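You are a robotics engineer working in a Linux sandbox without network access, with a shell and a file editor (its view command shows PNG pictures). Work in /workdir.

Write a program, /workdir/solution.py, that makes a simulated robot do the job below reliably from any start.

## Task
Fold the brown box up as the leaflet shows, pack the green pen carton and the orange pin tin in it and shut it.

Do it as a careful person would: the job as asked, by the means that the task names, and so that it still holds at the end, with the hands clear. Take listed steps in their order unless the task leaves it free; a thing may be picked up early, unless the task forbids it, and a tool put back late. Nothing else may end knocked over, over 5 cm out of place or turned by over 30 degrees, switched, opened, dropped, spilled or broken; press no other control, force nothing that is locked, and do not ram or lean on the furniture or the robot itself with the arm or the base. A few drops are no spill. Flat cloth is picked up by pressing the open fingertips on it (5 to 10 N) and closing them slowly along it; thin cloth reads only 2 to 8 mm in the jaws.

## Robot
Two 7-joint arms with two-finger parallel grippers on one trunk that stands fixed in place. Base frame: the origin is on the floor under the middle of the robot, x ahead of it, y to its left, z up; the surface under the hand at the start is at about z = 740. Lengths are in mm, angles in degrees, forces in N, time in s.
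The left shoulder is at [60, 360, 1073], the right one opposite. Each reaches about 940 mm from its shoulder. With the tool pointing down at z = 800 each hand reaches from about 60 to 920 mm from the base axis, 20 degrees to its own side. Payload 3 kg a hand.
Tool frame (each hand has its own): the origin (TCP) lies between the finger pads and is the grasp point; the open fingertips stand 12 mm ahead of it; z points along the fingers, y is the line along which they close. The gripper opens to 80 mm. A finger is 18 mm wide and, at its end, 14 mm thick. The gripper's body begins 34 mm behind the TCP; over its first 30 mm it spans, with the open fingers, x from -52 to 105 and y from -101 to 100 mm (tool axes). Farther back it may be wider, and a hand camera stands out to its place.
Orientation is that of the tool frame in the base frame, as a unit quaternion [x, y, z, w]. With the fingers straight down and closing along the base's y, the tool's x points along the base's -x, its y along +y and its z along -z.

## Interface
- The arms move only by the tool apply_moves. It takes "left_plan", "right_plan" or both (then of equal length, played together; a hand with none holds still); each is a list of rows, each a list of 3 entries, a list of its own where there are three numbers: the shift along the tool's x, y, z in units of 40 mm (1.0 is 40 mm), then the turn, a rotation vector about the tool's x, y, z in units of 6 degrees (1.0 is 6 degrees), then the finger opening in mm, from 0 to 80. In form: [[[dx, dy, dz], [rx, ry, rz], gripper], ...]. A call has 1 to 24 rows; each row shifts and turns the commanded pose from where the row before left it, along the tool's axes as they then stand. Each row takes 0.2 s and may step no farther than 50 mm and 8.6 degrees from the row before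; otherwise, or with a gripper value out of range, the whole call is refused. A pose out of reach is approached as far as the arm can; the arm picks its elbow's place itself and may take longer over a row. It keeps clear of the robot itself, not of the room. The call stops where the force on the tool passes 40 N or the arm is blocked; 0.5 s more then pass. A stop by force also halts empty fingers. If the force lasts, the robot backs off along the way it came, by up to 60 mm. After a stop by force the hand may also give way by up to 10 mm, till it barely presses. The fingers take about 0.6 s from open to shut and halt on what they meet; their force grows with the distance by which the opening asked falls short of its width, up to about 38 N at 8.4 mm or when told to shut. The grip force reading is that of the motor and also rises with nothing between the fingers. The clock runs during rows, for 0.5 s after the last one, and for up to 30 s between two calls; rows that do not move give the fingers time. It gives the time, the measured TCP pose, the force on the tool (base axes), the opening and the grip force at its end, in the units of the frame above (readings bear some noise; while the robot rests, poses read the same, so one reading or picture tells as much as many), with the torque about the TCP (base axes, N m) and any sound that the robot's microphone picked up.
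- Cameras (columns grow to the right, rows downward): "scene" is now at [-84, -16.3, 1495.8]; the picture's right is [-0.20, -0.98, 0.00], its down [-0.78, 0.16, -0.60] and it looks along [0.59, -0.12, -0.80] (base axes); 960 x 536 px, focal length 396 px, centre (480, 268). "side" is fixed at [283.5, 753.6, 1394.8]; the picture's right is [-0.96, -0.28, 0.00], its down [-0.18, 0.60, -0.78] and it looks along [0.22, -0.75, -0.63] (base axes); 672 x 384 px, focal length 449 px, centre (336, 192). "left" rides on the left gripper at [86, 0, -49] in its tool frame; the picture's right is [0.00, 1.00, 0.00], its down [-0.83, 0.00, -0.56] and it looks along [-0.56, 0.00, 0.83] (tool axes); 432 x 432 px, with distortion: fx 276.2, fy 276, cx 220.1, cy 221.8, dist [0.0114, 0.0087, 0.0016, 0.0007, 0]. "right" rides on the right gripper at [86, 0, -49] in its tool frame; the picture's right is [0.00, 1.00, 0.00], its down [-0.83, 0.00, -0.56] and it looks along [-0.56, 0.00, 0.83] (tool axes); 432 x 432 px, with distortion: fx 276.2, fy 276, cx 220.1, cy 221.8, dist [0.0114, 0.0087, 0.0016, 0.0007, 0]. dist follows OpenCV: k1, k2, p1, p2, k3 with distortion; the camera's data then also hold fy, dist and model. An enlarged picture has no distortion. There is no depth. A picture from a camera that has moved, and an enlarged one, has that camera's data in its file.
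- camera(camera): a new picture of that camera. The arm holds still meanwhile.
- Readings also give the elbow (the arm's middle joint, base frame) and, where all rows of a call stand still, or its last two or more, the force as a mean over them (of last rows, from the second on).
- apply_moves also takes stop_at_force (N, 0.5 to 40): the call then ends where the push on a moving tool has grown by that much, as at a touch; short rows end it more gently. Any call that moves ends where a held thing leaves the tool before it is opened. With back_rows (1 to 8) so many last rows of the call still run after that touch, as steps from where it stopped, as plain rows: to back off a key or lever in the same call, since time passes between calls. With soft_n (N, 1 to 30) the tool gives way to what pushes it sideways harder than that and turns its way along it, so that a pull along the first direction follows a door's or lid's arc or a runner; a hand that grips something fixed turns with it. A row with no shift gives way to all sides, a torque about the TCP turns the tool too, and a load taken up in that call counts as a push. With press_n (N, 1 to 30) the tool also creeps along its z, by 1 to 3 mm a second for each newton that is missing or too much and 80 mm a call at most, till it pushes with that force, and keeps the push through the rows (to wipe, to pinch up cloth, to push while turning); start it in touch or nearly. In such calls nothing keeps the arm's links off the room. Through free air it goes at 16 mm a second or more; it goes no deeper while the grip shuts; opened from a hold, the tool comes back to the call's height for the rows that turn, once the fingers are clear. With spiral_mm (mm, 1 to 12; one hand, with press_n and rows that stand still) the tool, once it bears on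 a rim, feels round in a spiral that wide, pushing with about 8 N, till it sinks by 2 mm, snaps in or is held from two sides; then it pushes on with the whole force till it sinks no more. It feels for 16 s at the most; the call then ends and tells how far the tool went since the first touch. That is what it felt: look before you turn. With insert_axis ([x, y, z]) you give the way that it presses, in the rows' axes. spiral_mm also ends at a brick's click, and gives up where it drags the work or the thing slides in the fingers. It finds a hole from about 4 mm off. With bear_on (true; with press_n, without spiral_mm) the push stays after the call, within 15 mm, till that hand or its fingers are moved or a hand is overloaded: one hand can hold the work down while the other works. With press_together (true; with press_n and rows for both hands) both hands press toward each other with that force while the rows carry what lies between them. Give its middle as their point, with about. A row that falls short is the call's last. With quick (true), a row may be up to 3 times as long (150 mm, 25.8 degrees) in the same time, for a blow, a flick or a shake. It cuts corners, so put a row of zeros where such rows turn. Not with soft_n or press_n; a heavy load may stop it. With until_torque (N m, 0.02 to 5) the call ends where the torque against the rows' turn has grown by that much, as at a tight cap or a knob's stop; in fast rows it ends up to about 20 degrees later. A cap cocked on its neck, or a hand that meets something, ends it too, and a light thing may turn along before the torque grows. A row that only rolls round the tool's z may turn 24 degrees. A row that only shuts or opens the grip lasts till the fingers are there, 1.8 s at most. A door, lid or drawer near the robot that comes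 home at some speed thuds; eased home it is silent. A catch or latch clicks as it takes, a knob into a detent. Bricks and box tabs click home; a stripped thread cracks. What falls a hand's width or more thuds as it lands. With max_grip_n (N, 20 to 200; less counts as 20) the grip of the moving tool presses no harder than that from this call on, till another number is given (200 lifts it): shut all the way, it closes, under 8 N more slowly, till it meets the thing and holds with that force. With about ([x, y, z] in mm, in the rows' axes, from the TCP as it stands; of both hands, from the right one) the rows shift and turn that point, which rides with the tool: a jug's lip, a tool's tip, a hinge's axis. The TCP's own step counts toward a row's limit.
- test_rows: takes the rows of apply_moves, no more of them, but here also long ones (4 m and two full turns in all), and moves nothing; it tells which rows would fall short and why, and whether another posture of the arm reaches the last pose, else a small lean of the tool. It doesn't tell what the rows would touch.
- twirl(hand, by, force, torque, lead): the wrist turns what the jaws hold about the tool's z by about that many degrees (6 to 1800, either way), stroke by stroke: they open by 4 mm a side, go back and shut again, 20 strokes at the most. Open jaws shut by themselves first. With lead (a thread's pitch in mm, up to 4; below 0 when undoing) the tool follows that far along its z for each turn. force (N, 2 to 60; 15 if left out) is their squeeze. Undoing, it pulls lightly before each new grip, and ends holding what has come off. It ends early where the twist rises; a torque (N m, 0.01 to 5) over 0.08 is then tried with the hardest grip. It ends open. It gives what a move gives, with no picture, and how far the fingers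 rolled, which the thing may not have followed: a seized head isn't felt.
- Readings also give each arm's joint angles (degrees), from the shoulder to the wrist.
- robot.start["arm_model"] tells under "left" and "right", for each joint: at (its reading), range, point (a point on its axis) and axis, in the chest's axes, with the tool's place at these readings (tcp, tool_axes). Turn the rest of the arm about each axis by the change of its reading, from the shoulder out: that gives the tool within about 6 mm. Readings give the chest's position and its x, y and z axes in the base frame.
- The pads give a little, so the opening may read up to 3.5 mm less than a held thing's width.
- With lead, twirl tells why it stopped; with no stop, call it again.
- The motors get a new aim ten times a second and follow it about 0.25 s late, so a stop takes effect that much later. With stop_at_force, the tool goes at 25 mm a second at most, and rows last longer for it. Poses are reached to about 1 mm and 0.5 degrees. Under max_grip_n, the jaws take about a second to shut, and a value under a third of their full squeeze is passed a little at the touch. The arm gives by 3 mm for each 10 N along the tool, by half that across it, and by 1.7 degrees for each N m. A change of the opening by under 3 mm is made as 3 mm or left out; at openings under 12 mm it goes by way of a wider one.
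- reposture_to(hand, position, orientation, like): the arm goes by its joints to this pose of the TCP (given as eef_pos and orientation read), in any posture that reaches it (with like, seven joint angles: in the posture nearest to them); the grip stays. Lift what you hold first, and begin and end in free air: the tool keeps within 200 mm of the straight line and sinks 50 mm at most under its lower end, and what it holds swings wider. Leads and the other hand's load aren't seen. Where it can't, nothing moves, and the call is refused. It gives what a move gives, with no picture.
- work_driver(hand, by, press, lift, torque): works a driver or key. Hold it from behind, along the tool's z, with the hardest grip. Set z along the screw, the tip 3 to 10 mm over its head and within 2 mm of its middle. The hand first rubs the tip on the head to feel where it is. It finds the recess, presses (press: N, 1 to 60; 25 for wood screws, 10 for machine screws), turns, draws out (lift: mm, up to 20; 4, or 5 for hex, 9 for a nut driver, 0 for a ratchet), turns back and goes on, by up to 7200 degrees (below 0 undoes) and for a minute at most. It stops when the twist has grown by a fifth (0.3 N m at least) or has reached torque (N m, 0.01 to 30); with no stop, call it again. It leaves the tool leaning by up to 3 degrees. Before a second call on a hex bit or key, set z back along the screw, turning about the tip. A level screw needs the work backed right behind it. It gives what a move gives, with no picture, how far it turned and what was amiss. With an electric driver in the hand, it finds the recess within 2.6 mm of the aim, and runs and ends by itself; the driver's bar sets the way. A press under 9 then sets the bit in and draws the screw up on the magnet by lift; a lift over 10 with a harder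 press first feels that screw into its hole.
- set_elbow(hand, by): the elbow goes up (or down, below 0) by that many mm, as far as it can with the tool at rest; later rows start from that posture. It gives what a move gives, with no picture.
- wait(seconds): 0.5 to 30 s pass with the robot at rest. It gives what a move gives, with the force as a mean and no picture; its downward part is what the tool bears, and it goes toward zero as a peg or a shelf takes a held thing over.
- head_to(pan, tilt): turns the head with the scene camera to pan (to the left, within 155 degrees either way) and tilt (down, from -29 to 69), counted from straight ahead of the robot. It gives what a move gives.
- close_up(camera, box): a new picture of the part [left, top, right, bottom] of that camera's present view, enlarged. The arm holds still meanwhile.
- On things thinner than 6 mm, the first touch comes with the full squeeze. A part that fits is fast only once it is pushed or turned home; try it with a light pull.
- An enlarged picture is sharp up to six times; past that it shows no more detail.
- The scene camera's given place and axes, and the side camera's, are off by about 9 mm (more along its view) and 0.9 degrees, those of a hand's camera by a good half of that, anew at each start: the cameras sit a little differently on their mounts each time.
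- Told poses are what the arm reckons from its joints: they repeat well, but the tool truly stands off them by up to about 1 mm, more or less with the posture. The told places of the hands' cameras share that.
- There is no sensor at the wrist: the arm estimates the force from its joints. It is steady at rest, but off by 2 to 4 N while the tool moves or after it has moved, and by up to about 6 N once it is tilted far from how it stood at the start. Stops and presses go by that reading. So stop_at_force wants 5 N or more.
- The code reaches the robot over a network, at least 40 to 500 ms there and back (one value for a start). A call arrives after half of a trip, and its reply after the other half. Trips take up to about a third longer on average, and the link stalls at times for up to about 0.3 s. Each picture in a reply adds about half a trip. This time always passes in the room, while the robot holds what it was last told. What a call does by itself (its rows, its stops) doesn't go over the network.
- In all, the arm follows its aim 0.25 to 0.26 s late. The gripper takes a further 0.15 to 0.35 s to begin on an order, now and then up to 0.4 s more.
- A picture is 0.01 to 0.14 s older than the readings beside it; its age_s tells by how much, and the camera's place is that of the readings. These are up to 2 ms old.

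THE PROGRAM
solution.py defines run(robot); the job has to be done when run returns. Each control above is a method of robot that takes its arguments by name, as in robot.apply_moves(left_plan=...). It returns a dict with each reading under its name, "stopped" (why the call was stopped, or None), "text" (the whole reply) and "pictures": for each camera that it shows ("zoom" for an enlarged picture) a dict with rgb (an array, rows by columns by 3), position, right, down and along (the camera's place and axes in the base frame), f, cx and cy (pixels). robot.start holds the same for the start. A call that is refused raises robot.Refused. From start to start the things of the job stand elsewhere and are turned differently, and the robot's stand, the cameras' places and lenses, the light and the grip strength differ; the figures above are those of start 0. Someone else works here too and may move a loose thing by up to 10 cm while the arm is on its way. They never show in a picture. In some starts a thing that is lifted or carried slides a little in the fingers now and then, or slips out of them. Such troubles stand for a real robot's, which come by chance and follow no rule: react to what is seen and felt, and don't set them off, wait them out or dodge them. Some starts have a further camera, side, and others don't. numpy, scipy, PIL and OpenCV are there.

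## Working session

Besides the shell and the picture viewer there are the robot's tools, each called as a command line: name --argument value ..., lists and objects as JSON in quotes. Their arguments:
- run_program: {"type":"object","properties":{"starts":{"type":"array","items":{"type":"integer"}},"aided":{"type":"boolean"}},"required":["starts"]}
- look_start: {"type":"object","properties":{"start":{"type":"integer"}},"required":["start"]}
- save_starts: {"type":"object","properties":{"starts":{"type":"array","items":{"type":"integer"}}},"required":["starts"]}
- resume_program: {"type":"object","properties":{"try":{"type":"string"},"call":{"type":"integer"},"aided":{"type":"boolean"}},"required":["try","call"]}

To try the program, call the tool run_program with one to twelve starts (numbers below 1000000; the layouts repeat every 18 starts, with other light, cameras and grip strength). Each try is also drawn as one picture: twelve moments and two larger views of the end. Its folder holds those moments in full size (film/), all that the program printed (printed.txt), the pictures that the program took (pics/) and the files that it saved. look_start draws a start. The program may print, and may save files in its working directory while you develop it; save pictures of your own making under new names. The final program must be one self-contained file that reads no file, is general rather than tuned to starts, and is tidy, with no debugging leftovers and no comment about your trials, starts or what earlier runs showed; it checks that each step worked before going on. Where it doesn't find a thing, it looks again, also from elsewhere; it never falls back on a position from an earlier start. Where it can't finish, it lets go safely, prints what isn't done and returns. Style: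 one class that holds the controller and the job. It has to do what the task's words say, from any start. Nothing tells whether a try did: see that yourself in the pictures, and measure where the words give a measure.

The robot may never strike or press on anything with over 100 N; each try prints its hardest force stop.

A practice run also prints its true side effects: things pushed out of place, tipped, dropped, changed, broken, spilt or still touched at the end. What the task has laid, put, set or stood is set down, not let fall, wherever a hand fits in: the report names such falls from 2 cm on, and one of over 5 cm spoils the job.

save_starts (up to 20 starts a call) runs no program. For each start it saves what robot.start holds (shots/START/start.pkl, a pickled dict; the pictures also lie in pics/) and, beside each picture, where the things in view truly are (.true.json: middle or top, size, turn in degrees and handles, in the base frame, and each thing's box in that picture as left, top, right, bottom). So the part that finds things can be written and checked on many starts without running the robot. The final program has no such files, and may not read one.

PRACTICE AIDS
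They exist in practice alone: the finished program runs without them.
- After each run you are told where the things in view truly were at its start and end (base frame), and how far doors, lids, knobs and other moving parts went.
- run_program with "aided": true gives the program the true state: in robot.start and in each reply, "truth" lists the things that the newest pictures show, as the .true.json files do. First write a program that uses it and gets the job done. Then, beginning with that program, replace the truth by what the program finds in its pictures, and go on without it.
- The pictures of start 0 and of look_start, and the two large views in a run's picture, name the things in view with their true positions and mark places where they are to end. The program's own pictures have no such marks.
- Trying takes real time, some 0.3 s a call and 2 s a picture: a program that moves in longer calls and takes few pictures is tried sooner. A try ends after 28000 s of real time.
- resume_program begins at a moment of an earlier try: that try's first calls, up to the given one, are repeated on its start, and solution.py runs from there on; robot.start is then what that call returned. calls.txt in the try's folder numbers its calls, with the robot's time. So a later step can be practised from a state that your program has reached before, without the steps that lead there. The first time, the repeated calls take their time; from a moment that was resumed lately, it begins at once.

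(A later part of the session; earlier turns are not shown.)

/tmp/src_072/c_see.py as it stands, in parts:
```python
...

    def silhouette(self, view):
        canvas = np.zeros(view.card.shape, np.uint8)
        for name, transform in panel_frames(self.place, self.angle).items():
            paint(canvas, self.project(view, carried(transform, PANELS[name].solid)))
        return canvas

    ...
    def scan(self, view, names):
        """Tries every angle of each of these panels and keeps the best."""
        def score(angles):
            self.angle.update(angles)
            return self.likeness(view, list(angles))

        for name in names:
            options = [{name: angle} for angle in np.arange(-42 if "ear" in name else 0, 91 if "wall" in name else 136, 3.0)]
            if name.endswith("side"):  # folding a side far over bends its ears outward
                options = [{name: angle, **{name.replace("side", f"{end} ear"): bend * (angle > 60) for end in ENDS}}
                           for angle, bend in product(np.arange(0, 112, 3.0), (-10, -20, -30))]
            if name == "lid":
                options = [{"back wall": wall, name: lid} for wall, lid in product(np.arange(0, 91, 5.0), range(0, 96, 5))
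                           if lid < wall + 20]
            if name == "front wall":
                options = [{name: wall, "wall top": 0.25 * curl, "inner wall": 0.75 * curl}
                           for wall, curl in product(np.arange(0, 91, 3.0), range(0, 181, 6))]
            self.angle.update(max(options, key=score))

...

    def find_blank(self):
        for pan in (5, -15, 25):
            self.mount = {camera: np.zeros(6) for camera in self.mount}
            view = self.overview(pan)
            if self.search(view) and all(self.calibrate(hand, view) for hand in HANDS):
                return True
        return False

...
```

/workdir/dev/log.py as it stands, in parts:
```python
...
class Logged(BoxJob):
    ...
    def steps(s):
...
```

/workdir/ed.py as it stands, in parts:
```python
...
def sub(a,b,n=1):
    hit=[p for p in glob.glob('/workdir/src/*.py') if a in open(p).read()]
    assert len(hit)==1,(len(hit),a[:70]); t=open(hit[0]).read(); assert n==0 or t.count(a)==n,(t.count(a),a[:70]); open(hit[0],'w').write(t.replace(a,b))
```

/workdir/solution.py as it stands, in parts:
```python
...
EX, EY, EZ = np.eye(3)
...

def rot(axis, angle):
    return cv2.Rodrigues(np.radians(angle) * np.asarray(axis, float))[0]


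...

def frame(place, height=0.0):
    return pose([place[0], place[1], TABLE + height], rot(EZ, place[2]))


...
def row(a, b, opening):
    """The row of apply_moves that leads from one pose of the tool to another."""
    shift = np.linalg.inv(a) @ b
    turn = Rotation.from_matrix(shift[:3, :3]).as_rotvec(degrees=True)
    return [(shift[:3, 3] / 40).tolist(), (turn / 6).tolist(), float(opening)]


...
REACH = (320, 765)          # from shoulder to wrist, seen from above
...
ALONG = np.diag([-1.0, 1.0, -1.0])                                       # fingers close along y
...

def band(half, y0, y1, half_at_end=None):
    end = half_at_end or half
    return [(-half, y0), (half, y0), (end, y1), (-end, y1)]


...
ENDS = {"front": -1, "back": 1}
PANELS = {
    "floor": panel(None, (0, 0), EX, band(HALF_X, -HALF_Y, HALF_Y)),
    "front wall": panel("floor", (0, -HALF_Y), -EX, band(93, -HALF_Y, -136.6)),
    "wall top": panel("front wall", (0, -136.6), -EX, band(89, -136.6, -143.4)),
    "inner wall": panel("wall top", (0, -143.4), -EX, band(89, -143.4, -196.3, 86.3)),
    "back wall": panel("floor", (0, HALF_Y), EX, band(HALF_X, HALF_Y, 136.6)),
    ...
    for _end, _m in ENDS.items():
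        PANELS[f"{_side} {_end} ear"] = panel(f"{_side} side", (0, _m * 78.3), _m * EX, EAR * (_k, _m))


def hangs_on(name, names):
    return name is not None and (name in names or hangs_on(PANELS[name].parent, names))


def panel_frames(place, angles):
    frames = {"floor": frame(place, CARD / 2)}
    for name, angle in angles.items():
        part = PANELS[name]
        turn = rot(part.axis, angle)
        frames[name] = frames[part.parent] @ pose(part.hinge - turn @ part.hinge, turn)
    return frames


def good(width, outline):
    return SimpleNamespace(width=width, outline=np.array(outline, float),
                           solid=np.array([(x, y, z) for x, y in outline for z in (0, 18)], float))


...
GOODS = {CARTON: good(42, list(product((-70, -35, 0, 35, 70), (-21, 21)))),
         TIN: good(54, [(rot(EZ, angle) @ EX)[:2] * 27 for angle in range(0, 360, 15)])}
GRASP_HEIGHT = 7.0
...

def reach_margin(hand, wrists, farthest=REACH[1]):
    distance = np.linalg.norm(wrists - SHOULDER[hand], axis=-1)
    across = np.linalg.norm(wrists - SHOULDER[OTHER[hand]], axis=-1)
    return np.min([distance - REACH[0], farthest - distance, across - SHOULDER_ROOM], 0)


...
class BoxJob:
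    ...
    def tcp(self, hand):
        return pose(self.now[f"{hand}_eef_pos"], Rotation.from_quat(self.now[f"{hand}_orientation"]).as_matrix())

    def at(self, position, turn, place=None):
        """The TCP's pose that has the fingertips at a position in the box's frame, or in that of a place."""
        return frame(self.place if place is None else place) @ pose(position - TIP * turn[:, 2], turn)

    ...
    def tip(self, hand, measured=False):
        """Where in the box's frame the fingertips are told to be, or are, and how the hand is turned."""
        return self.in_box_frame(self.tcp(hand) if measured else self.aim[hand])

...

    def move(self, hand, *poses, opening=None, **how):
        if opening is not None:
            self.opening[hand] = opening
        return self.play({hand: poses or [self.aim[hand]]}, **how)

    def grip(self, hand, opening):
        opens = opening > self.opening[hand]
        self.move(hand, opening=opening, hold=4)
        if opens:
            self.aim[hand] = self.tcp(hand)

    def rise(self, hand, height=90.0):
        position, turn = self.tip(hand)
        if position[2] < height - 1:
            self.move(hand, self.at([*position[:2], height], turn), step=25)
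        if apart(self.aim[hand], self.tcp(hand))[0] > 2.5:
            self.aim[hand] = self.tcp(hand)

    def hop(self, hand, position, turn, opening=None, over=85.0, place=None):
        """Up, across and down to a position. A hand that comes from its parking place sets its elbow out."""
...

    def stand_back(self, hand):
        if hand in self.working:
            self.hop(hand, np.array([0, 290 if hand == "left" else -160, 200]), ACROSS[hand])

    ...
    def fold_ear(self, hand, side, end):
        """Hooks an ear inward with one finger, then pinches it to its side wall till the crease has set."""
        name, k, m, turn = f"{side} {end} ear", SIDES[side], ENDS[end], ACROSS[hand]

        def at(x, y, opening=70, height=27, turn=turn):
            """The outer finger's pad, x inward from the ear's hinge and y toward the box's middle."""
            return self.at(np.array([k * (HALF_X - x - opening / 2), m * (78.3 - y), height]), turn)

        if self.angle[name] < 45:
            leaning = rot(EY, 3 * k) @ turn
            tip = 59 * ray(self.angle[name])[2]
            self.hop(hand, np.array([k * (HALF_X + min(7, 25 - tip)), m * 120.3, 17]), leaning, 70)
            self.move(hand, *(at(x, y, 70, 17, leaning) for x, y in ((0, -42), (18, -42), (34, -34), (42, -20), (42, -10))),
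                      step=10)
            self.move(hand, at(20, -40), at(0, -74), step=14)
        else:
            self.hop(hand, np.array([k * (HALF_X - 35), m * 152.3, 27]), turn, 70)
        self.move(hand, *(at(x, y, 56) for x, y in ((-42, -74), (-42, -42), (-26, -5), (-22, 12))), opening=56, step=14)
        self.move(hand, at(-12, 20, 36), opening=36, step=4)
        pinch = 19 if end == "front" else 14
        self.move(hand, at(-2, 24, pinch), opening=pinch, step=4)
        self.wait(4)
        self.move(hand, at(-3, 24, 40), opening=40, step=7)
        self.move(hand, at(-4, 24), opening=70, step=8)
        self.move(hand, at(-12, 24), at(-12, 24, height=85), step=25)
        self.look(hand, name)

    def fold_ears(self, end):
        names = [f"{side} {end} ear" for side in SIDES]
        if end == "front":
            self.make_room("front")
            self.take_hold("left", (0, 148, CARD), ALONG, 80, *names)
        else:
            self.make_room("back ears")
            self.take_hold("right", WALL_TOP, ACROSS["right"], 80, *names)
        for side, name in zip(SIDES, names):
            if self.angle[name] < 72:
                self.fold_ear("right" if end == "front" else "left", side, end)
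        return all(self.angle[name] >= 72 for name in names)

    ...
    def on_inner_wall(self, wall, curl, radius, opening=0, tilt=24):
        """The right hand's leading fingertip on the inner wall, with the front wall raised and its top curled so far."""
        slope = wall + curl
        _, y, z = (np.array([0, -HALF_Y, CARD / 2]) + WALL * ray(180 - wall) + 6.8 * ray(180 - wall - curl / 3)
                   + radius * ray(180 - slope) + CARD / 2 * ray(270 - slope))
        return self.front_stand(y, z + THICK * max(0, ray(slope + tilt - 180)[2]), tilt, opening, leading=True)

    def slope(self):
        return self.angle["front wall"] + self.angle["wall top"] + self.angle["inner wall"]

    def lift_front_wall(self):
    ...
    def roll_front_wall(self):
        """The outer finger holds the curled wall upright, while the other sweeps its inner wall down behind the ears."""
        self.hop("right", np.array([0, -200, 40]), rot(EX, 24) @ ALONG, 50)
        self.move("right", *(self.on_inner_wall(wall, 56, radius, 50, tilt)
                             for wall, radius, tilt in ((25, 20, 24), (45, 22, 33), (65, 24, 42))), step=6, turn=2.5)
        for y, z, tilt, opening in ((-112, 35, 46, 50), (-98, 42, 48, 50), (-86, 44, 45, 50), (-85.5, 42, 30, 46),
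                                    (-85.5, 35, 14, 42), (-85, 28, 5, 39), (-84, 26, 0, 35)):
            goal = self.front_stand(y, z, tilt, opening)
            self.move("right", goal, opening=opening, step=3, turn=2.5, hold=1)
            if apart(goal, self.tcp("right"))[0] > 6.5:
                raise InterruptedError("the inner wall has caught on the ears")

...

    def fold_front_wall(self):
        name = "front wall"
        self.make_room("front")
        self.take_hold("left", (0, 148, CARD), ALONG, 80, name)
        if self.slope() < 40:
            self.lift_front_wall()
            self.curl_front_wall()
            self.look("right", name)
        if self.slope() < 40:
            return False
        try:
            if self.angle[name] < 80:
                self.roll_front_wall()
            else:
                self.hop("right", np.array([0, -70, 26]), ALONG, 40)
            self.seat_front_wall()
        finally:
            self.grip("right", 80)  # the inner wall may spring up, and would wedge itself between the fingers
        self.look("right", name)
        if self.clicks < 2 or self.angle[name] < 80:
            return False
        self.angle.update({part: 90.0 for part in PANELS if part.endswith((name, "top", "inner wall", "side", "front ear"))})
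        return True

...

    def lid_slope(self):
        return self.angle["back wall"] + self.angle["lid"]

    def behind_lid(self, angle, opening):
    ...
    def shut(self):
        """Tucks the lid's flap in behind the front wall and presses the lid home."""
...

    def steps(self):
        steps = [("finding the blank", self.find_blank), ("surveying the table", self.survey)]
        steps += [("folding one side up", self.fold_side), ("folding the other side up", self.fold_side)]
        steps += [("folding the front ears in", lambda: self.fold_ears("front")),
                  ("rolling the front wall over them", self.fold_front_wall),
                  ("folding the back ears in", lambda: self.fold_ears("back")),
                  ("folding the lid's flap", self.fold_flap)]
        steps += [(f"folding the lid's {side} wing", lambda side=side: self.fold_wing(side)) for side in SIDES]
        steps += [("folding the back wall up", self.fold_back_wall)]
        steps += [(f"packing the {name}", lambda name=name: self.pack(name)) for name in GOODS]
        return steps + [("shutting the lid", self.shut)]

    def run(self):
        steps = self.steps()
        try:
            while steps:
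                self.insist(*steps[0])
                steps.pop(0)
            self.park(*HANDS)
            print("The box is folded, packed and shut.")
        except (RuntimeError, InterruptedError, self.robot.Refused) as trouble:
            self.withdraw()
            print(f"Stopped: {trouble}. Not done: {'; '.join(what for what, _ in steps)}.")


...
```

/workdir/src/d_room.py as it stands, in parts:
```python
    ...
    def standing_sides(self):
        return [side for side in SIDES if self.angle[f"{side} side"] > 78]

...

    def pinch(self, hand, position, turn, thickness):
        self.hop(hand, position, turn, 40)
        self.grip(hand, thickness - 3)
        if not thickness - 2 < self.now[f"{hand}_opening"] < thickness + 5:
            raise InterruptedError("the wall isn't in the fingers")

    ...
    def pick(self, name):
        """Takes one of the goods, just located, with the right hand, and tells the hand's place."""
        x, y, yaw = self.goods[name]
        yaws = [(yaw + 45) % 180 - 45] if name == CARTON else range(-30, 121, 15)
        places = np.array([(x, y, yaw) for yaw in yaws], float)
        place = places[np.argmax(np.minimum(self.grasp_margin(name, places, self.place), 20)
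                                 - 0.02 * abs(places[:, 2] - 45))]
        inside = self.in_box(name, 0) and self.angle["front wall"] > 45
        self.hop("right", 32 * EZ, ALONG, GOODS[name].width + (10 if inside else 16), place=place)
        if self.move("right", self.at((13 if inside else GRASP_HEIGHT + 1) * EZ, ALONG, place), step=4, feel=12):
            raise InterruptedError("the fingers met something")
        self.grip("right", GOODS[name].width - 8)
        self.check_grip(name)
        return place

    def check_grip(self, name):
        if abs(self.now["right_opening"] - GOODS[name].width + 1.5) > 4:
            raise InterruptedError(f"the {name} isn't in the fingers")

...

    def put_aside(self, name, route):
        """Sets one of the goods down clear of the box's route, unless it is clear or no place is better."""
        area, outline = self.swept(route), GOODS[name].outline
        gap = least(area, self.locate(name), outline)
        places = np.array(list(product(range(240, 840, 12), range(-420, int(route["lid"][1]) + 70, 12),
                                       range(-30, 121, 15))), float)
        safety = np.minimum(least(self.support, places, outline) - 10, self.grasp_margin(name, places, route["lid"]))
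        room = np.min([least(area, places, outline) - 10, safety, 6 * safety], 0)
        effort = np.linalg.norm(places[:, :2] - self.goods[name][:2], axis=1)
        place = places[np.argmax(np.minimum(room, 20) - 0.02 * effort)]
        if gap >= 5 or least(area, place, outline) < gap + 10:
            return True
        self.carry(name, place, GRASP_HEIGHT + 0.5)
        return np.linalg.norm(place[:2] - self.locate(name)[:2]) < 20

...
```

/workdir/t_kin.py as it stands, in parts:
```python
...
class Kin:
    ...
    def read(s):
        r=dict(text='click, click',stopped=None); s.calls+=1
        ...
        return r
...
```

```bash
cd /workdir; cat > /tmp/e.py <<'EOF'
from ed import sub
import re
t=open('/workdir/src/c_see.py').read()
a=t.index('            options = [{name: angle} for angle in np.arange(-42'); b=t.index('            self.angle.update(max(options, key=score))')
sub(t[a:b]+'            self.angle.update(max(options, key=score))','            self.angle.update(max(bendings(name), key=score))')
sub('''def good(width, outline):''','''def bendings(name):
    """The angles that a panel may have once it was worked on, with those of the panels that bend along with it."""
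    if name.endswith("side"):  # folding a side far over bends its ears outward
        ears = [name.replace("side", f"{end} ear") for end in ENDS]
        return [{name: angle, **dict.fromkeys(ears, bend * (angle > 60))}
                for angle, bend in product(range(0, 112, 3), (-10, -20, -30))]
    if name == "front wall":
        return [{name: wall, "wall top": 0.25 * curl, "inner wall": 0.75 * curl}
                for wall, curl in product(range(0, 91, 3), range(0, 181, 6))]
    if name == "lid":
        return [{"back wall": wall, name: lid}
                for wall, lid in product(range(0, 91, 5), range(0, 96, 5)) if lid < wall + 20]
    return [{name: angle} for angle in range(-42 if "ear" in name else 0, 91 if "wall" in name else 136, 3)]


def good(width, outline):''')
sub('''def hangs_on(name, names):
''','''LOCKED_BY_TABS = ["front wall", "wall top", "inner wall", "left side", "right side", "left front ear",
                  "right front ear"]


def hangs_on(name, names):
''')
sub('''                                                                                      '''[:0]+'''EAR * (_k, _m))


LOCKED_BY_TABS''','''EAR * (_k, _m))
LOCKED_BY_TABS''')
sub('''{part: 90.0 for part in PANELS if part.endswith((name, "top", "inner wall", "side", "front ear"))}''','''dict.fromkeys(LOCKED_BY_TABS, 90.0)''')
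sub('''            self.move(hand, *(at(x, y, 70, 17, leaning) for x, y in ((0, -42), (18, -42), (34, -34), (42, -20), (42, -10))),
                      step=10)
''','''            hook = ((0, -42), (18, -42), (34, -34), (42, -20), (42, -10))
            self.move(hand, *(at(x, y, 70, 17, leaning) for x, y in hook), step=10)
''')
sub('''"""The right hand's leading fingertip on the inner wall, with the front wall raised and its top curled so far."""''',
    '''"""The right hand's leading fingertip on the inner wall, with the front wall raised and curled so far."""''')
sub('''"""The outer finger holds the curled wall upright, while the other sweeps its inner wall down behind the ears."""''',
    '''"""The outer finger holds the curled wall upright; the other sweeps its inner wall down behind the ears."""''')
# carrying
t=open('/workdir/src/d_room.py').read()
a=t.index('        self.check_grip(name)\n        return place'); b=t.index('    def put_aside(')
sub(t[a:b],'''        if not self.holds(name):
            raise InterruptedError(f"the {name} isn't in the fingers")
        return place

    def holds(self, name):
        return abs(self.now["right_opening"] - GOODS[name].width + 1.5) < 4

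    def lower(self, name, place, height):
        """Brings what the right hand holds to a place, and tells whether it gets down to this height there."""
        over = 80 if self.standing_sides() else 36
        with suppress(InterruptedError):
            self.hop("right", over * EZ, ALONG, over=over, place=place)
            if self.holds(name):
                self.move("right", self.at(height * EZ, ALONG, place), step=4, feel=10)
                return self.tip("right", measured=True)[0][2] < height + 12
        return False

    def carry(self, name, goal, height):
        """Sets one of the goods down at a goal or, if something is in the way, back where it lay."""
        origin = self.pick(name)
        self.carrying = True
        if not self.lower(name, goal, height) and self.holds(name):
            self.lower(name, origin, GRASP_HEIGHT)
        self.carrying = False
        self.goods[name] = np.append(self.tcp("right")[:2, 3], goal[2])
        self.grip("right", GOODS[name].width + 10)
        self.rise("right")

''')
sub('''        except (RuntimeError, InterruptedError, self.robot.Refused) as trouble:
''','''        except Exception as trouble:  # whatever goes wrong, the hands let go and come clear
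''')
sub('''; '.join(what for what, _ in steps)}.")''','''; '.join(what for what, _ in steps) or 'moving the hands away'}.")''')
sub('''            print(f"Stopped: {trouble}. Not done: {'; '.join(what for what, _ in steps) or 'moving the hands away'}.")''',
'''            left = "; ".join(what for what, _ in steps) or "moving the hands away"
            print(f"Stopped: {trouble}. Not done: {left}.")''')
# docstrings
sub('''def rot(axis, angle):
''','''def rot(axis, angle):
    """The rotation by an angle about an axis; a longer axis turns that many times as far."""
''')
sub('''def frame(place, height=0.0):
''','''def frame(place, height=0.0):
    """The pose, in the base frame, of what lies at a place on the table."""
''')
sub('''def band(half, y0, y1, half_at_end=None):
''','''def band(half, y0, y1, half_at_end=None):
    """The corners of a strip that is centred on x = 0 and runs from y0 to y1."""
''')
sub('''def panel_frames(place, angles):
''','''def panel_frames(place, angles):
    """For each panel, the transform from its place in the flat blank to the base frame."""
''')
sub('''def good(width, outline):
''','''def good(width, outline):
    """A flat thing to pack: its width in the fingers and its outline."""
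''')
sub('''def reach_margin(hand, wrists, farthest=REACH[1]):
''','''def reach_margin(hand, wrists, farthest=REACH[1]):
    """How far a wrist, at each of these points, is within its arm's easy reach."""
''')
sub('''    def move(self, hand, *poses, opening=None, **how):
''','''    def move(self, hand, *poses, opening=None, **how):
        """Moves one hand through these poses; step and turn are its pace for each row."""
''')
sub('''    def silhouette(self, view):
''','''    def silhouette(self, view):
        """The pixels that the box should cover, as it is now thought to lie and to be folded."""
''')
sub('''    def pinch(self, hand, position, turn, thickness):
''','''    def pinch(self, hand, position, turn, thickness):
        """Takes a standing wall lightly between the fingers."""
''')
sub('''    def slope(self):
''','''    def slope(self):
        """How far the inner wall has turned from lying flat."""
''')
sub('''    def lid_slope(self):
''','''    def lid_slope(self):
        """How far the lid has turned from lying open; at 180 it is shut."""
''')
sub('''    def fold_front_wall(self):
''','''    def fold_front_wall(self):
        """Rolls the front wall over the ears, till both of its tabs have clicked into the floor."""
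''')
sub('''    def fold_ears(self, end):
''','''    def fold_ears(self, end):
        """Folds in both ears at the front or the back, while the other hand holds the box."""
''')
sub('''    def stand_back(self, hand):
''','''    def stand_back(self, hand):
        """Takes a hand that is over the box to its own end of it, out of the other's way."""
''')
sub('''    def find_blank(self):
''','''    def find_blank(self):
        """Finds the flat blank, and calibrates the cameras on it."""
''')
sub('''    def steps(self):
''','''    def steps(self):
        """The job in the leaflet's order; each step tells whether it worked."""
''')
EOF
PYTHONPATH=. python /tmp/e.py; ./b.sh; awk 'length>120{print NR": "length": "$0}' solution.py; sed -n '/^EAR =/,/^def panel_frames/p' solution.py; sed -n '/^def station/,/^ORDER/p' solution.py; ./b.sh dev/log.py
```

```text
EAR = np.array([(94.5, 78.3), (144.8, 78.3), (144.8, 117.5), (135, 137.8), (94.5, 137.8)])
WING = np.array([(87, 141.5), (100, 145.3), (110.5, 154), (120, 166), (134.3, 193.5), (134.3, 263.4), (87, 282.5)])
for _side, _k in SIDES.items():
    PANELS[f"{_side} side"] = panel("floor", (_k * HALF_X, 0), -_k * EY, [
        (_k * HALF_X, -78.3), (_k * 146.7, -78.3), (_k * 146.7, 78.3), (_k * HALF_X, 78.3)])
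    PANELS[f"{_side} lid wing"] = panel("lid", (_k * 87, 232), -_k * EY, WING * (_k, 1))
    for _end, _m in ENDS.items():
        PANELS[f"{_side} {_end} ear"] = panel(f"{_side} side", (0, _m * 78.3), _m * EX, EAR * (_k, _m))
LOCKED_BY_TABS = ["front wall", "wall top", "inner wall", "left side", "right side", "left front ear",
                  "right front ear"]


def hangs_on(name, names):
    return name is not None and (name in names or hangs_on(PANELS[name].parent, names))


def panel_frames(place, angles):
def station(outline, support, *stands):
    """The room that a step takes: the card's outline, what must rest on the table, the hands' farthest stands."""
    hull = np.vstack([hand_hull(position, turn, opening) for _, position, turn, opening in stands])
    corners = np.array(outline, float)
    rim = np.vstack([np.linspace(a, b, 5)[:-1] for a, b in zip(corners, np.roll(corners, -1, 0))])
    return SimpleNamespace(points=np.vstack([np.c_[rim, np.zeros(len(rim))], hull]), outline=corners,
                           support=np.array(support),
                           wrists=[(hand, position - 220 * turn[:, 2]) for hand, position, turn, _ in stands])


FLAT = [(-88, -200), (88, -200), (147, -138), (147, 138), (135, 264), (71, 336),
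        (-71, 336), (-135, 264), (-147, 138), (-147, -138)]
TRAY = [(-94, -84), (94, -84), (135, 190), (135, 264), (71, 336), (-71, 336), (-135, 264), (-135, 190)]
STATIONS = {
    **{(side, hand): station(FLAT, band(70, -110, 150), (OTHER[hand], (-60 * k, -95 * m, 3), ALONG, 80),
                             (hand, (135 * k, 0, 42), rot(EY, -12 * k) @ ACROSS[hand], 0),
                             *((hand, (170 * k, y * m, 0), ACROSS[hand], 0) for y in (0, 55)))
       for side, k in SIDES.items() for hand, m in OUTWARD.items()},
    "front": station(FLAT, band(70, -170, 200), ("left", (0, 148, 3), ALONG, 80), ("right", (0, -245, 3), ALONG, 44),
                     *(("right", (99 * k, -152, 17), ACROSS["right"], 70) for k in SIDES.values())),
    "back ears": station(TRAY, band(80, -85, 85), ("right", WALL_TOP, ACROSS["right"], 80),
                         *(("left", (99 * k, 152, 17), ACROSS["left"], 70) for k in SIDES.values())),
    "lid flap": station(TRAY, band(70, -85, 200), ("right", *LID_HOLD),
                        ("left", (0, 356, 0), ALONG, 0)),
    **{f"{side} lid wing": station(TRAY, band(70, -85, 200), ("right", *LID_HOLD),
                                   ("left", (158 * k, 236, 0), ACROSS["left"], 0)) for side, k in SIDES.items()},
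    "lid": station(TRAY, band(85, -82, 82), ("right", (0, -78, 28), ALONG, 40),
                   ("right", WALL_TOP, rot(EX, 45) @ ACROSS["right"], 60),
                   ("left", (0, 380, 50), rot(EX, -30) @ ALONG, 0), ("left", (0, 45, 60), ALONG, 80)),
}
ORDER = ["front", "back ears", "lid flap", "left lid wing", "right lid wing", "lid"]
```

run_program --starts '[201,202,203,206,207,208,209,211]' --aided true

```text
start 201: the program ran to its end; ended at 850 s after 431 calls; force stops 0; side effects: none; picture: runs/073_start201/film.png
truly, at the start (base frame, mm): brown box middle [418.0, 165.0, 742.0], turned 2.0 degrees; green pen carton middle [498.0, -8.0, 752.0], turned -163.0 degrees; brown box inside top [418.0, 167.0, 743.0], turned 2.0 degrees; orange pin tin middle [511.0, -100.0, 749.0], turned 87.0 degrees; brown box right back ear middle [533.0, 277.0, 741.0], turned to 0.0 degrees (shut 90.0, open 0.0); brown box back wall middle [414.0, 274.0, 741.0], turned to 0.0 degrees (shut 90.0, open 0.0); brown box right side middle [537.0, 169.0, 742.0], turned to 0.0 degrees (shut 90.0, open 0.0); brown box right lid wing middle [519.0, 385.0, 741.0], turned to 0.0 degrees (shut 90.0, open 0.0); brown box lid middle [411.0, 378.0, 741.0], turned to 0.0 degrees (shut 90.0, open 0.0); brown box right front ear middle [541.0, 62.0, 741.0], turned to -0.0 degrees (shut 90.0, open 0.0); brown box left back ear middle [295.0, 268.0, 741.0], turned to 0.0 degrees (shut 90.0, open 0.0); brown box lid flap middle [407.0, 477.0, 741.0], turned to 0.0 degrees (shut 90.0, open 0.0); brown box front wall middle [422.0, 56.0, 741.0], turned to -0.0 degrees (shut 90.0, open 0.0); brown box left lid wing middle [302.0, 378.0, 741.0], turned to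 0.0 degrees (shut 90.0, open 0.0); brown box left side middle [299.0, 161.0, 742.0], turned to -0.0 degrees (shut 90.0, open 0.0); box leaflet middle [850.0, 298.0, 873.0], turned -77.0 degrees
truly, at the end (base frame, mm): brown box middle [471.0, 89.0, 741.0], turned 2.0 degrees; green pen carton middle [472.0, 72.0, 752.0], turned -178.0 degrees; brown box inside top [471.0, 90.0, 743.0], turned 2.0 degrees; orange pin tin middle [469.0, 125.0, 752.0], turned 60.0 degrees; thumb nut middle [580.0, 800.0, 747.0], turned 90.0 degrees
truly, parts that move: brown box right back ear turns from 90 (shut) to 0 (open) degrees: 0 at the start, -39 to 161 on the way, 89.5 at the end; brown box back wall turns from 90 (shut) to 0 (open) degrees: 0 at the start, -0.1 to 90.5 on the way, 87.8 at the end; brown box right side turns from 90 (shut) to 0 (open) degrees: 0 at the start, 0 to 149.7 on the way, 91.1 at the end; brown box right lid wing turns from 90 (shut) to 0 (open) degrees: 0 at the start, 0 to 163 on the way, 95.2 at the end; brown box lid turns from 90 (shut) to 0 (open) degrees: 0 at the start, -0.5 to 94.2 on the way, 94.2 at the end; brown box right front ear turns from 90 (shut) to 0 (open) degrees: -0 at the start, -39.1 to 154.4 on the way, 89.6 at the end; brown box left back ear turns from 90 (shut) to 0 (open) degrees: 0 at the start, -47.8 to 160.4 on the way, 89.5 at the end; brown box lid flap turns from 90 (shut) to 0 (open) degrees: 0 at the start, 0 to 106.4 on the way, 85.6 at the end
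The box is folded, packed and shut.
calls 431 t 849.7

start 202: the program ran to its end; ended at 956 s after 455 calls; force stops 0; side effects: none; picture: runs/073_start202/film.png
truly, at the start (base frame, mm): brown box middle [413.0, 92.0, 742.0], turned -17.0 degrees; green pen carton middle [379.0, -244.0, 749.0], turned -30.0 degrees; brown box inside top [413.0, 93.0, 743.0], turned -17.0 degrees; orange pin tin middle [516.0, -177.0, 749.0], turned -36.0 degrees; box leaflet middle [720.0, 52.0, 873.0], turned -93.0 degrees; brown box right back ear middle [558.0, 161.0, 742.0], turned to -0.0 degrees (shut 90.0, open 0.0); brown box right lid wing middle [578.0, 269.0, 742.0], turned to -0.0 degrees (shut 90.0, open 0.0); brown box right side middle [527.0, 58.0, 742.0], turned to -0.0 degrees (shut 90.0, open 0.0); brown box back wall middle [444.0, 196.0, 742.0], turned to -0.1 degrees (shut 90.0, open 0.0); brown box lid middle [474.0, 296.0, 742.0], turned to 0.1 degrees (shut 90.0, open 0.0); brown box right front ear middle [496.0, -45.0, 742.0], turned to 0.0 degrees (shut 90.0, open 0.0); brown box lid flap middle [502.0, 391.0, 741.0], turned to -0.0 degrees (shut 90.0, open 0.0); brown box front wall middle [382.0, -13.0, 742.0], turned to 0.0 degrees (shut 90.0, open 0.0); brown box left back ear middle [329.0, 229.0, 742.0], turned to -0.0 degrees (shut 90.0, open 0.0); brown box left lid wing middle [371.0, 330.0, 742.0], turned to -0.0 degrees (shut 90.0, open 0.0); brown box left side middle [299.0, 125.0, 742.0], turned to -0.0 degrees (shut 90.0, open 0.0)
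truly, at the end (base frame, mm): brown box middle [408.0, -201.0, 741.0], turned 0.0 degrees; green pen carton middle [408.0, -218.0, 752.0], turned 0.0 degrees; brown box inside top [408.0, -199.0, 743.0], turned 0.0 degrees; orange pin tin middle [407.0, -164.0, 752.0], turned 55.0 degrees; thumb nut middle [530.0, 600.0, 747.0], turned 90.0 degrees; brown box wall top middle [409.0, -279.0, 796.0], turned to 90.6 degrees (shut 90.0, open 0.0); die spring middle [610.0, 600.0, 752.0], turned 90.0 degrees; brown box front wall middle [409.0, -283.0, 769.0], turned to 89.5 degrees (shut 90.0, open 0.0); brown box inner wall middle [408.0, -276.0, 769.0], turned to 88.6 degrees (shut 90.0, open 0.0); brown box lid flap middle [408.0, -271.0, 772.0], turned to 86.9 degrees (shut 90.0, open 0.0); brown box left front ear middle [347.0, -280.0, 768.0], turned to 89.6 degrees (shut 90.0, open 0.0); brown box right front ear middle [470.0, -279.0, 768.0], turned to 89.6 degrees (shut 90.0, open 0.0); brown box lid middle [408.0, -194.0, 796.0], turned to 92.9 degrees (shut 90.0, open 0.0); press bar middle [710.0, 600.0, 760.0], turned -94.0 degrees
truly, parts that move: brown box right back ear turns from 90 (shut) to 0 (open) degrees: -0 at the start, -54.7 to 160.9 on the way, 89.5 at the end; brown box right lid wing turns from 90 (shut) to 0 (open) degrees: -0 at the start, -0 to 162.9 on the way, 95.1 at the end; brown box right side turns from 90 (shut) to 0 (open) degrees: -0 at the start, -0 to 153.8 on the way, 91.1 at the end; brown box back wall turns from 90 (shut) to 0 (open) degrees: -0.1 at the start, -0.5 to 90.6 on the way, 87.8 at the end; brown box lid turns from 90 (shut) to 0 (open) degrees: 0.1 at the start, -0.7 to 92.9 on the way, 92.9 at the end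; brown box right front ear turns from 90 (shut) to 0 (open) degrees: 0 at the start, -54.8 to 155.2 on the way, 89.6 at the end; brown box lid flap turns from 90 (shut) to 0 (open) degrees: -0 at the start, -0 to 107.4 on the way, 86.9 at the end; brown box front wall turns from 90 (shut) to 0 (open) degrees: 0 at the start, -0.1 to 90.5 on the way, 89.5 at the end
The box is folded, packed and shut.
calls 455 t 956.4

start 203: the program ran to its end; ended at 903 s after 407 calls; force stops 1, the hardest at 40 N; side effects: none; picture: runs/073_start203/film.png
truly, at the start (base frame, mm): brown box middle [493.0, 136.0, 742.0], turned 8.0 degrees; green pen carton middle [496.0, -169.0, 749.0], turned 150.0 degrees; brown box inside top [493.0, 138.0, 743.0], turned 8.0 degrees; orange pin tin middle [679.0, -115.0, 749.0], turned -70.0 degrees; brown box right back ear middle [595.0, 260.0, 742.0], turned to -0.0 degrees (shut 90.0, open 0.0); brown box right lid wing middle [568.0, 366.0, 742.0], turned to -0.0 degrees (shut 90.0, open 0.0); brown box inner wall middle [518.0, -33.0, 742.0], turned to 0.0 degrees (shut 90.0, open 0.0); box leaflet middle [835.0, 166.0, 873.0], turned -87.0 degrees; brown box right side middle [611.0, 154.0, 742.0], turned to -0.0 degrees (shut 90.0, open 0.0); brown box back wall middle [477.0, 244.0, 742.0], turned to -0.1 degrees (shut 90.0, open 0.0); brown box wall top middle [513.0, -3.0, 742.0], turned to -0.0 degrees (shut 90.0, open 0.0); brown box lid middle [462.0, 347.0, 742.0], turned to 0.1 degrees (shut 90.0, open 0.0); brown box front wall middle [509.0, 28.0, 742.0], turned to 0.0 degrees (shut 90.0, open 0.0); brown box left front ear middle [391.0, 12.0, 742.0], turned to 0.0 degrees (shut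 90.0, open 0.0); brown box lid flap middle [447.0, 445.0, 741.0], turned to -0.0 degrees (shut 90.0, open 0.0); brown box right front ear middle [626.0, 47.0, 742.0], turned to 0.0 degrees (shut 90.0, open 0.0)
truly, at the end (base frame, mm): brown box middle [499.0, -102.0, 741.0], turned 5.0 degrees; green pen carton middle [501.0, -119.0, 752.0], turned -175.0 degrees; brown box inside top [499.0, -100.0, 743.0], turned 5.0 degrees; orange pin tin middle [497.0, -67.0, 752.0], turned 11.0 degrees; thumb nut middle [630.0, 700.0, 747.0], turned 90.0 degrees
truly, parts that move: brown box right back ear turns from 90 (shut) to 0 (open) degrees: -0 at the start, -27.9 to 161.8 on the way, 89.5 at the end; brown box right lid wing turns from 90 (shut) to 0 (open) degrees: -0 at the start, -0 to 161.8 on the way, 94.7 at the end; brown box inner wall turns from 90 (shut) to 0 (open) degrees: 0 at the start, 0 to 127.5 on the way, 94.7 at the end; brown box right side turns from 90 (shut) to 0 (open) degrees: -0 at the start, -0 to 146.9 on the way, 91 at the end; brown box back wall turns from 90 (shut) to 0 (open) degrees: -0.1 at the start, -0.1 to 90.6 on the way, 87.8 at the end; brown box wall top turns from 90 (shut) to 0 (open) degrees: -0 at the start, -0 to 90.4 on the way, 84.5 at the end; brown box lid turns from 90 (shut) to 0 (open) degrees: 0.1 at the start, -0.5 to 93.1 on the way, 93.1 at the end; brown box front wall turns from 90 (shut) to 0 (open) degrees: 0 at the start, 0 to 90.5 on the way, 89.5 at the end
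The box is folded, packed and shut.
calls 407 t 903.3

start 206: the program ran to its end; ended at 877 s after 405 calls; force stops 0; side effects: none; picture: runs/073_start206/film.png
truly, at the start (base frame, mm): brown box middle [538.0, 123.0, 742.0], turned -23.0 degrees; green pen carton middle [481.0, -226.0, 749.0], turned 102.0 degrees; brown box inside top [539.0, 125.0, 743.0], turned -23.0 degrees; orange pin tin middle [740.0, -204.0, 749.0], turned 16.0 degrees; brown box left side middle [428.0, 170.0, 742.0], turned to -0.0 degrees (shut 90.0, open 0.0); brown box back wall middle [581.0, 224.0, 742.0], turned to -0.1 degrees (shut 90.0, open 0.0); brown box left back ear middle [471.0, 269.0, 742.0], turned to -0.0 degrees (shut 90.0, open 0.0); brown box front wall middle [495.0, 23.0, 742.0], turned to 0.0 degrees (shut 90.0, open 0.0); brown box left front ear middle [387.0, 71.0, 742.0], turned to -0.0 degrees (shut 90.0, open 0.0); brown box right side middle [648.0, 77.0, 742.0], turned to -0.0 degrees (shut 90.0, open 0.0); brown box lid middle [621.0, 320.0, 742.0], turned to 0.1 degrees (shut 90.0, open 0.0); brown box left lid wing middle [523.0, 365.0, 742.0], turned to -0.0 degrees (shut 90.0, open 0.0); brown box right back ear middle [690.0, 176.0, 742.0], turned to -0.0 degrees (shut 90.0, open 0.0); brown box wall top middle [483.0, -6.0, 742.0], turned to -0.0 degrees (shut 90.0, open 0.0); brown box inner wall middle [471.0, -34.0, 742.0], turned to 0.0 degrees (shut 90.0, open 0.0); brown box right front ear middle [606.0, -22.0, 742.0], turned to 0.0 degrees (shut 90.0, open 0.0)
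truly, at the end (base frame, mm): brown box middle [490.0, -38.0, 741.0], turned 0.0 degrees; green pen carton middle [490.0, -55.0, 752.0], turned 0.0 degrees; brown box inside top [490.0, -36.0, 743.0], turned 0.0 degrees; orange pin tin middle [489.0, -2.0, 752.0], turned 62.0 degrees; thumb nut middle [680.0, 600.0, 747.0], turned 90.0 degrees
truly, parts that move: brown box left side turns from 90 (shut) to 0 (open) degrees: -0 at the start, -0 to 149.3 on the way, 91 at the end; brown box back wall turns from 90 (shut) to 0 (open) degrees: -0.1 at the start, -0.5 to 90.6 on the way, 87.8 at the end; brown box left back ear turns from 90 (shut) to 0 (open) degrees: -0 at the start, -38 to 160.7 on the way, 89.5 at the end; brown box front wall turns from 90 (shut) to 0 (open) degrees: 0 at the start, 0 to 90.5 on the way, 89.5 at the end; brown box left front ear turns from 90 (shut) to 0 (open) degrees: -0 at the start, -38.1 to 155.6 on the way, 89.6 at the end; brown box right side turns from 90 (shut) to 0 (open) degrees: -0 at the start, -0 to 148.3 on the way, 91.1 at the end; brown box lid turns from 90 (shut) to 0 (open) degrees: 0.1 at the start, -0.6 to 93.6 on the way, 93.6 at the end; brown box left lid wing turns from 90 (shut) to 0 (open) degrees: -0 at the start, -0 to 163.7 on the way, 95.9 at the end
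The box is folded, packed and shut.
calls 405 t 877.3

start 207: the program ran to its end; ended at 882 s after 420 calls; force stops 1, the hardest at 40 N; side effects: none; picture: runs/073_start207/film.png
truly, at the start (base frame, mm): brown box middle [372.0, 118.0, 741.0], turned 0.0 degrees; green pen carton middle [333.0, -199.0, 749.0], turned -70.0 degrees; brown box inside top [372.0, 120.0, 743.0], turned 0.0 degrees; orange pin tin middle [494.0, -201.0, 749.0], turned 127.0 degrees; brown box right back ear middle [491.0, 226.0, 741.0], turned to 0.0 degrees (shut 90.0, open 0.0); brown box right side middle [491.0, 119.0, 741.0], turned to 0.0 degrees (shut 90.0, open 0.0); brown box back wall middle [372.0, 228.0, 741.0], turned to -0.0 degrees (shut 90.0, open 0.0); brown box right front ear middle [491.0, 11.0, 741.0], turned to -0.0 degrees (shut 90.0, open 0.0); brown box right lid wing middle [480.0, 335.0, 741.0], turned to 0.0 degrees (shut 90.0, open 0.0); brown box lid middle [371.0, 332.0, 741.0], turned to 0.0 degrees (shut 90.0, open 0.0); brown box front wall middle [372.0, 9.0, 741.0], turned to -0.0 degrees (shut 90.0, open 0.0); brown box wall top middle [372.0, -22.0, 741.0], turned to -0.0 degrees (shut 90.0, open 0.0); brown box left back ear middle [253.0, 226.0, 741.0], turned to 0.0 degrees (shut 90.0, open 0.0); brown box left side middle [253.0, 118.0, 741.0], turned to 0.0 degrees (shut 90.0, open 0.0); brown box inner wall middle [372.0, -52.0, 741.0], turned to -0.0 degrees (shut 90.0, open 0.0); brown box left lid wing middle [263.0, 335.0, 741.0], turned to 0.0 degrees (shut 90.0, open 0.0)
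truly, at the end (base frame, mm): brown box middle [438.0, -151.0, 741.0], turned -1.0 degrees; green pen carton middle [438.0, -168.0, 752.0], turned 178.0 degrees; brown box inside top [438.0, -149.0, 743.0], turned -1.0 degrees; orange pin tin middle [439.0, -115.0, 752.0], turned 140.0 degrees; thumb nut middle [530.0, 650.0, 747.0], turned 90.0 degrees; die spring middle [610.0, 650.0, 752.0], turned 90.0 degrees; brown box wall top middle [436.0, -229.0, 797.0], turned to 84.2 degrees (shut 90.0, open 0.0); brown box front wall middle [436.0, -232.0, 769.0], turned to 89.5 degrees (shut 90.0, open 0.0); brown box left front ear middle [374.0, -227.0, 768.0], turned to 89.6 degrees (shut 90.0, open 0.0); brown box inner wall middle [436.0, -225.0, 770.0], turned to 95.0 degrees (shut 90.0, open 0.0); brown box lid flap middle [436.0, -221.0, 767.0], turned to 85.2 degrees (shut 90.0, open 0.0); brown box right front ear middle [498.0, -231.0, 768.0], turned to 89.6 degrees (shut 90.0, open 0.0); press bar middle [710.0, 650.0, 760.0], turned -94.0 degrees
truly, parts that move: brown box right back ear turns from 90 (shut) to 0 (open) degrees: 0 at the start, -36.7 to 164.9 on the way, 89.5 at the end; brown box right side turns from 90 (shut) to 0 (open) degrees: 0 at the start, 0 to 149.1 on the way, 91.1 at the end; brown box back wall turns from 90 (shut) to 0 (open) degrees: -0 at the start, -0.3 to 90.6 on the way, 87.9 at the end; brown box right front ear turns from 90 (shut) to 0 (open) degrees: -0 at the start, -36.8 to 154.4 on the way, 89.6 at the end; brown box right lid wing turns from 90 (shut) to 0 (open) degrees: 0 at the start, 0 to 160.9 on the way, 94.2 at the end; brown box lid turns from 90 (shut) to 0 (open) degrees: 0 at the start, -0.7 to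 94.6 on the way, 94.6 at the end; brown box front wall turns from 90 (shut) to 0 (open) degrees: -0 at the start, -0.1 to 90.6 on the way, 89.5 at the end; brown box wall top turns from 90 (shut) to 0 (open) degrees: -0 at the start, -0 to 90.4 on the way, 84.2 at the end
The box is folded, packed and shut.
calls 420 t 881.6

start 208: the program ran to its end; ended at 902 s after 426 calls; force stops 0; side effects: none; picture: runs/073_start208/film.png
truly, at the start (base frame, mm): brown box middle [418.0, 260.0, 742.0], turned -17.0 degrees; green pen carton middle [424.0, -39.0, 749.0], turned -98.0 degrees; brown box inside top [419.0, 262.0, 743.0], turned -17.0 degrees; orange pin tin middle [518.0, -19.0, 749.0], turned -121.0 degrees; brown box back wall middle [451.0, 365.0, 742.0], turned to -0.1 degrees (shut 90.0, open 0.0); brown box left back ear middle [337.0, 398.0, 742.0], turned to -0.0 degrees (shut 90.0, open 0.0); brown box lid middle [482.0, 464.0, 742.0], turned to 0.1 degrees (shut 90.0, open 0.0); brown box right back ear middle [564.0, 327.0, 742.0], turned to -0.0 degrees (shut 90.0, open 0.0); brown box left side middle [305.0, 296.0, 742.0], turned to -0.0 degrees (shut 90.0, open 0.0); brown box left lid wing middle [380.0, 499.0, 742.0], turned to -0.0 degrees (shut 90.0, open 0.0); brown box right front ear middle [500.0, 122.0, 742.0], turned to 0.0 degrees (shut 90.0, open 0.0); brown box right side middle [532.0, 225.0, 742.0], turned to -0.0 degrees (shut 90.0, open 0.0); brown box right lid wing middle [586.0, 435.0, 742.0], turned to -0.0 degrees (shut 90.0, open 0.0); brown box front wall middle [386.0, 156.0, 742.0], turned to 0.0 degrees (shut 90.0, open 0.0); brown box lid flap middle [512.0, 559.0, 741.0], turned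 to -0.0 degrees (shut 90.0, open 0.0); brown box left front ear middle [273.0, 193.0, 742.0], turned to -0.0 degrees (shut 90.0, open 0.0)
truly, at the end (base frame, mm): brown box middle [440.0, -12.0, 741.0], turned 0.0 degrees; green pen carton middle [441.0, -29.0, 752.0], turned 180.0 degrees; brown box inside top [440.0, -10.0, 743.0], turned 0.0 degrees; orange pin tin middle [441.0, 24.0, 752.0], turned -152.0 degrees; thumb nut middle [580.0, 800.0, 747.0], turned 90.0 degrees
truly, parts that move: brown box back wall turns from 90 (shut) to 0 (open) degrees: -0.1 at the start, -0.2 to 90.6 on the way, 87.8 at the end; brown box left back ear turns from 90 (shut) to 0 (open) degrees: -0 at the start, -49.2 to 163.3 on the way, 89.5 at the end; brown box lid turns from 90 (shut) to 0 (open) degrees: 0.1 at the start, -0.5 to 94.1 on the way, 94.1 at the end; brown box right back ear turns from 90 (shut) to 0 (open) degrees: -0 at the start, -31.5 to 161.1 on the way, 89.5 at the end; brown box left side turns from 90 (shut) to 0 (open) degrees: -0 at the start, -0 to 152.2 on the way, 91 at the end; brown box left lid wing turns from 90 (shut) to 0 (open) degrees: -0 at the start, -0 to 162 on the way, 94.6 at the end; brown box right front ear turns from 90 (shut) to 0 (open) degrees: 0 at the start, -31.6 to 156.3 on the way, 89.6 at the end; brown box right side turns from 90 (shut) to 0 (open) degrees: -0 at the start, -0 to 147.9 on the way, 91 at the end
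The box is folded, packed and shut.
calls 426 t 901.6

start 209: the program ran to its end; ended at 1016 s after 475 calls; force stops 0; side effects: none; picture: runs/073_start209/film.png
truly, at the start (base frame, mm): brown box middle [427.0, 126.0, 742.0], turned 6.0 degrees; green pen carton middle [414.0, -157.0, 749.0], turned 171.0 degrees; brown box inside top [426.0, 128.0, 743.0], turned 6.0 degrees; orange pin tin middle [575.0, -66.0, 749.0], turned -119.0 degrees; box leaflet middle [721.0, 205.0, 873.0], turned -91.0 degrees; brown box right back ear middle [533.0, 246.0, 742.0], turned to -0.0 degrees (shut 90.0, open 0.0); brown box right side middle [545.0, 139.0, 742.0], turned to -0.0 degrees (shut 90.0, open 0.0); brown box back wall middle [415.0, 234.0, 742.0], turned to -0.1 degrees (shut 90.0, open 0.0); brown box right lid wing middle [510.0, 353.0, 742.0], turned to -0.0 degrees (shut 90.0, open 0.0); brown box right front ear middle [557.0, 32.0, 742.0], turned to 0.0 degrees (shut 90.0, open 0.0); brown box lid middle [403.0, 338.0, 742.0], turned to 0.1 degrees (shut 90.0, open 0.0); brown box front wall middle [438.0, 17.0, 742.0], turned to 0.0 degrees (shut 90.0, open 0.0); brown box wall top middle [442.0, -14.0, 742.0], turned to -0.0 degrees (shut 90.0, open 0.0); brown box left back ear middle [297.0, 220.0, 742.0], turned to -0.0 degrees (shut 90.0, open 0.0); brown box left side middle [308.0, 113.0, 742.0], turned to -0.0 degrees (shut 90.0, open 0.0); brown box inner wall middle [445.0, -44.0, 742.0], turned to 0.0 degrees (shut 90.0, open 0.0)
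truly, at the end (base frame, mm): brown box middle [430.0, -138.0, 741.0], turned 0.0 degrees; green pen carton middle [432.0, -155.0, 752.0], turned -180.0 degrees; brown box inside top [430.0, -136.0, 743.0], turned 0.0 degrees; orange pin tin middle [430.0, -101.0, 752.0], turned -74.0 degrees; thumb nut middle [580.0, 650.0, 747.0], turned 90.0 degrees; brown box wall top middle [431.0, -216.0, 797.0], turned to 82.7 degrees (shut 90.0, open 0.0); die spring middle [660.0, 650.0, 752.0], turned 90.0 degrees; brown box front wall middle [431.0, -220.0, 769.0], turned to 89.5 degrees (shut 90.0, open 0.0); brown box left front ear middle [368.0, -217.0, 769.0], turned to 89.6 degrees (shut 90.0, open 0.0); brown box inner wall middle [431.0, -213.0, 770.0], turned to 96.5 degrees (shut 90.0, open 0.0); brown box right front ear middle [492.0, -216.0, 768.0], turned to 89.6 degrees (shut 90.0, open 0.0)
truly, parts that move: brown box right back ear turns from 90 (shut) to 0 (open) degrees: -0 at the start, -37.1 to 161.3 on the way, 94.3 at the end; brown box right side turns from 90 (shut) to 0 (open) degrees: -0 at the start, -0 to 149.2 on the way, 91 at the end; brown box back wall turns from 90 (shut) to 0 (open) degrees: -0.1 at the start, -0.3 to 90.6 on the way, 47.2 at the end; brown box right lid wing turns from 90 (shut) to 0 (open) degrees: -0 at the start, -0 to 163.6 on the way, 96.3 at the end; brown box right front ear turns from 90 (shut) to 0 (open) degrees: 0 at the start, -37.2 to 153.6 on the way, 89.6 at the end; brown box lid turns from 90 (shut) to 0 (open) degrees: 0.1 at the start, -0.8 to 62.4 on the way, 33.9 at the end; brown box front wall turns from 90 (shut) to 0 (open) degrees: 0 at the start, 0 to 90.6 on the way, 89.5 at the end;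 brown box wall top turns from 90 (shut) to 0 (open) degrees: -0 at the start, -0 to 91.1 on the way, 82.7 at the end
Stopped: the box can't be made out. Not done: shutting the lid.
calls 475 t 1016.2

start 211: the program ran to its end; ended at 1009 s after 511 calls; force stops 1, the hardest at 40 N; side effects: none; picture: runs/073_start211/film.png
truly, at the start (base frame, mm): brown box middle [410.0, 121.0, 741.0], turned -18.0 degrees; green pen carton middle [497.0, -131.0, 749.0], turned -155.0 degrees; brown box inside top [410.0, 123.0, 743.0], turned -18.0 degrees; orange pin tin middle [640.0, -177.0, 749.0], turned -40.0 degrees; brown box right back ear middle [556.0, 188.0, 741.0], turned to 0.0 degrees (shut 90.0, open 0.0); brown box right lid wing middle [578.0, 295.0, 741.0], turned to 0.0 degrees (shut 90.0, open 0.0); brown box back wall middle [443.0, 225.0, 741.0], turned to -0.0 degrees (shut 90.0, open 0.0); brown box lid middle [474.0, 324.0, 741.0], turned to 0.0 degrees (shut 90.0, open 0.0); box leaflet middle [779.0, 276.0, 873.0], turned -71.0 degrees; brown box right side middle [523.0, 85.0, 741.0], turned to -0.0 degrees (shut 90.0, open 0.0); brown box lid flap middle [504.0, 419.0, 741.0], turned to 0.0 degrees (shut 90.0, open 0.0); brown box left lid wing middle [372.0, 360.0, 741.0], turned to 0.0 degrees (shut 90.0, open 0.0); brown box left back ear middle [329.0, 259.0, 741.0], turned to 0.0 degrees (shut 90.0, open 0.0); brown box right front ear middle [491.0, -17.0, 741.0], turned to -0.0 degrees (shut 90.0, open 0.0); brown box inner wall middle [358.0, -42.0, 741.0], turned to -0.0 degrees (shut 90.0, open 0.0); brown box left side middle [296.0, 157.0, 741.0], turned to -0.0 degrees (shut 90.0, open 0.0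)
truly, at the end (base frame, mm): brown box middle [439.0, -80.0, 741.0], turned 1.0 degrees; green pen carton middle [441.0, -97.0, 752.0], turned -178.0 degrees; brown box inside top [439.0, -79.0, 743.0], turned 1.0 degrees; orange pin tin middle [440.0, -44.0, 752.0], turned 22.0 degrees; thumb nut middle [580.0, 700.0, 747.0], turned 90.0 degrees; die spring middle [660.0, 700.0, 752.0], turned 90.0 degrees
truly, parts that move: brown box right back ear turns from 90 (shut) to 0 (open) degrees: 0 at the start, -36.3 to 160.9 on the way, 89.5 at the end; brown box right lid wing turns from 90 (shut) to 0 (open) degrees: 0 at the start, 0 to 161.2 on the way, 94.2 at the end; brown box back wall turns from 90 (shut) to 0 (open) degrees: -0 at the start, -0.2 to 90.6 on the way, 87.8 at the end; brown box lid turns from 90 (shut) to 0 (open) degrees: 0 at the start, -0.5 to 93.9 on the way, 93.9 at the end; brown box right side turns from 90 (shut) to 0 (open) degrees: -0 at the start, -0 to 149 on the way, 91.1 at the end; brown box lid flap turns from 90 (shut) to 0 (open) degrees: 0 at the start, 0 to 104.5 on the way, 85.9 at the end; brown box left lid wing turns from 90 (shut) to 0 (open) degrees: 0 at the start, 0 to 161.4 on the way, 94.2 at the end; brown box left back ear turns from 90 (shut) to 0 (open) degrees: 0 at the start, -53.1 to 161.7 on the way, 89.5 at the end
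The box is folded, packed and shut.
calls 511 t 1009.0
```

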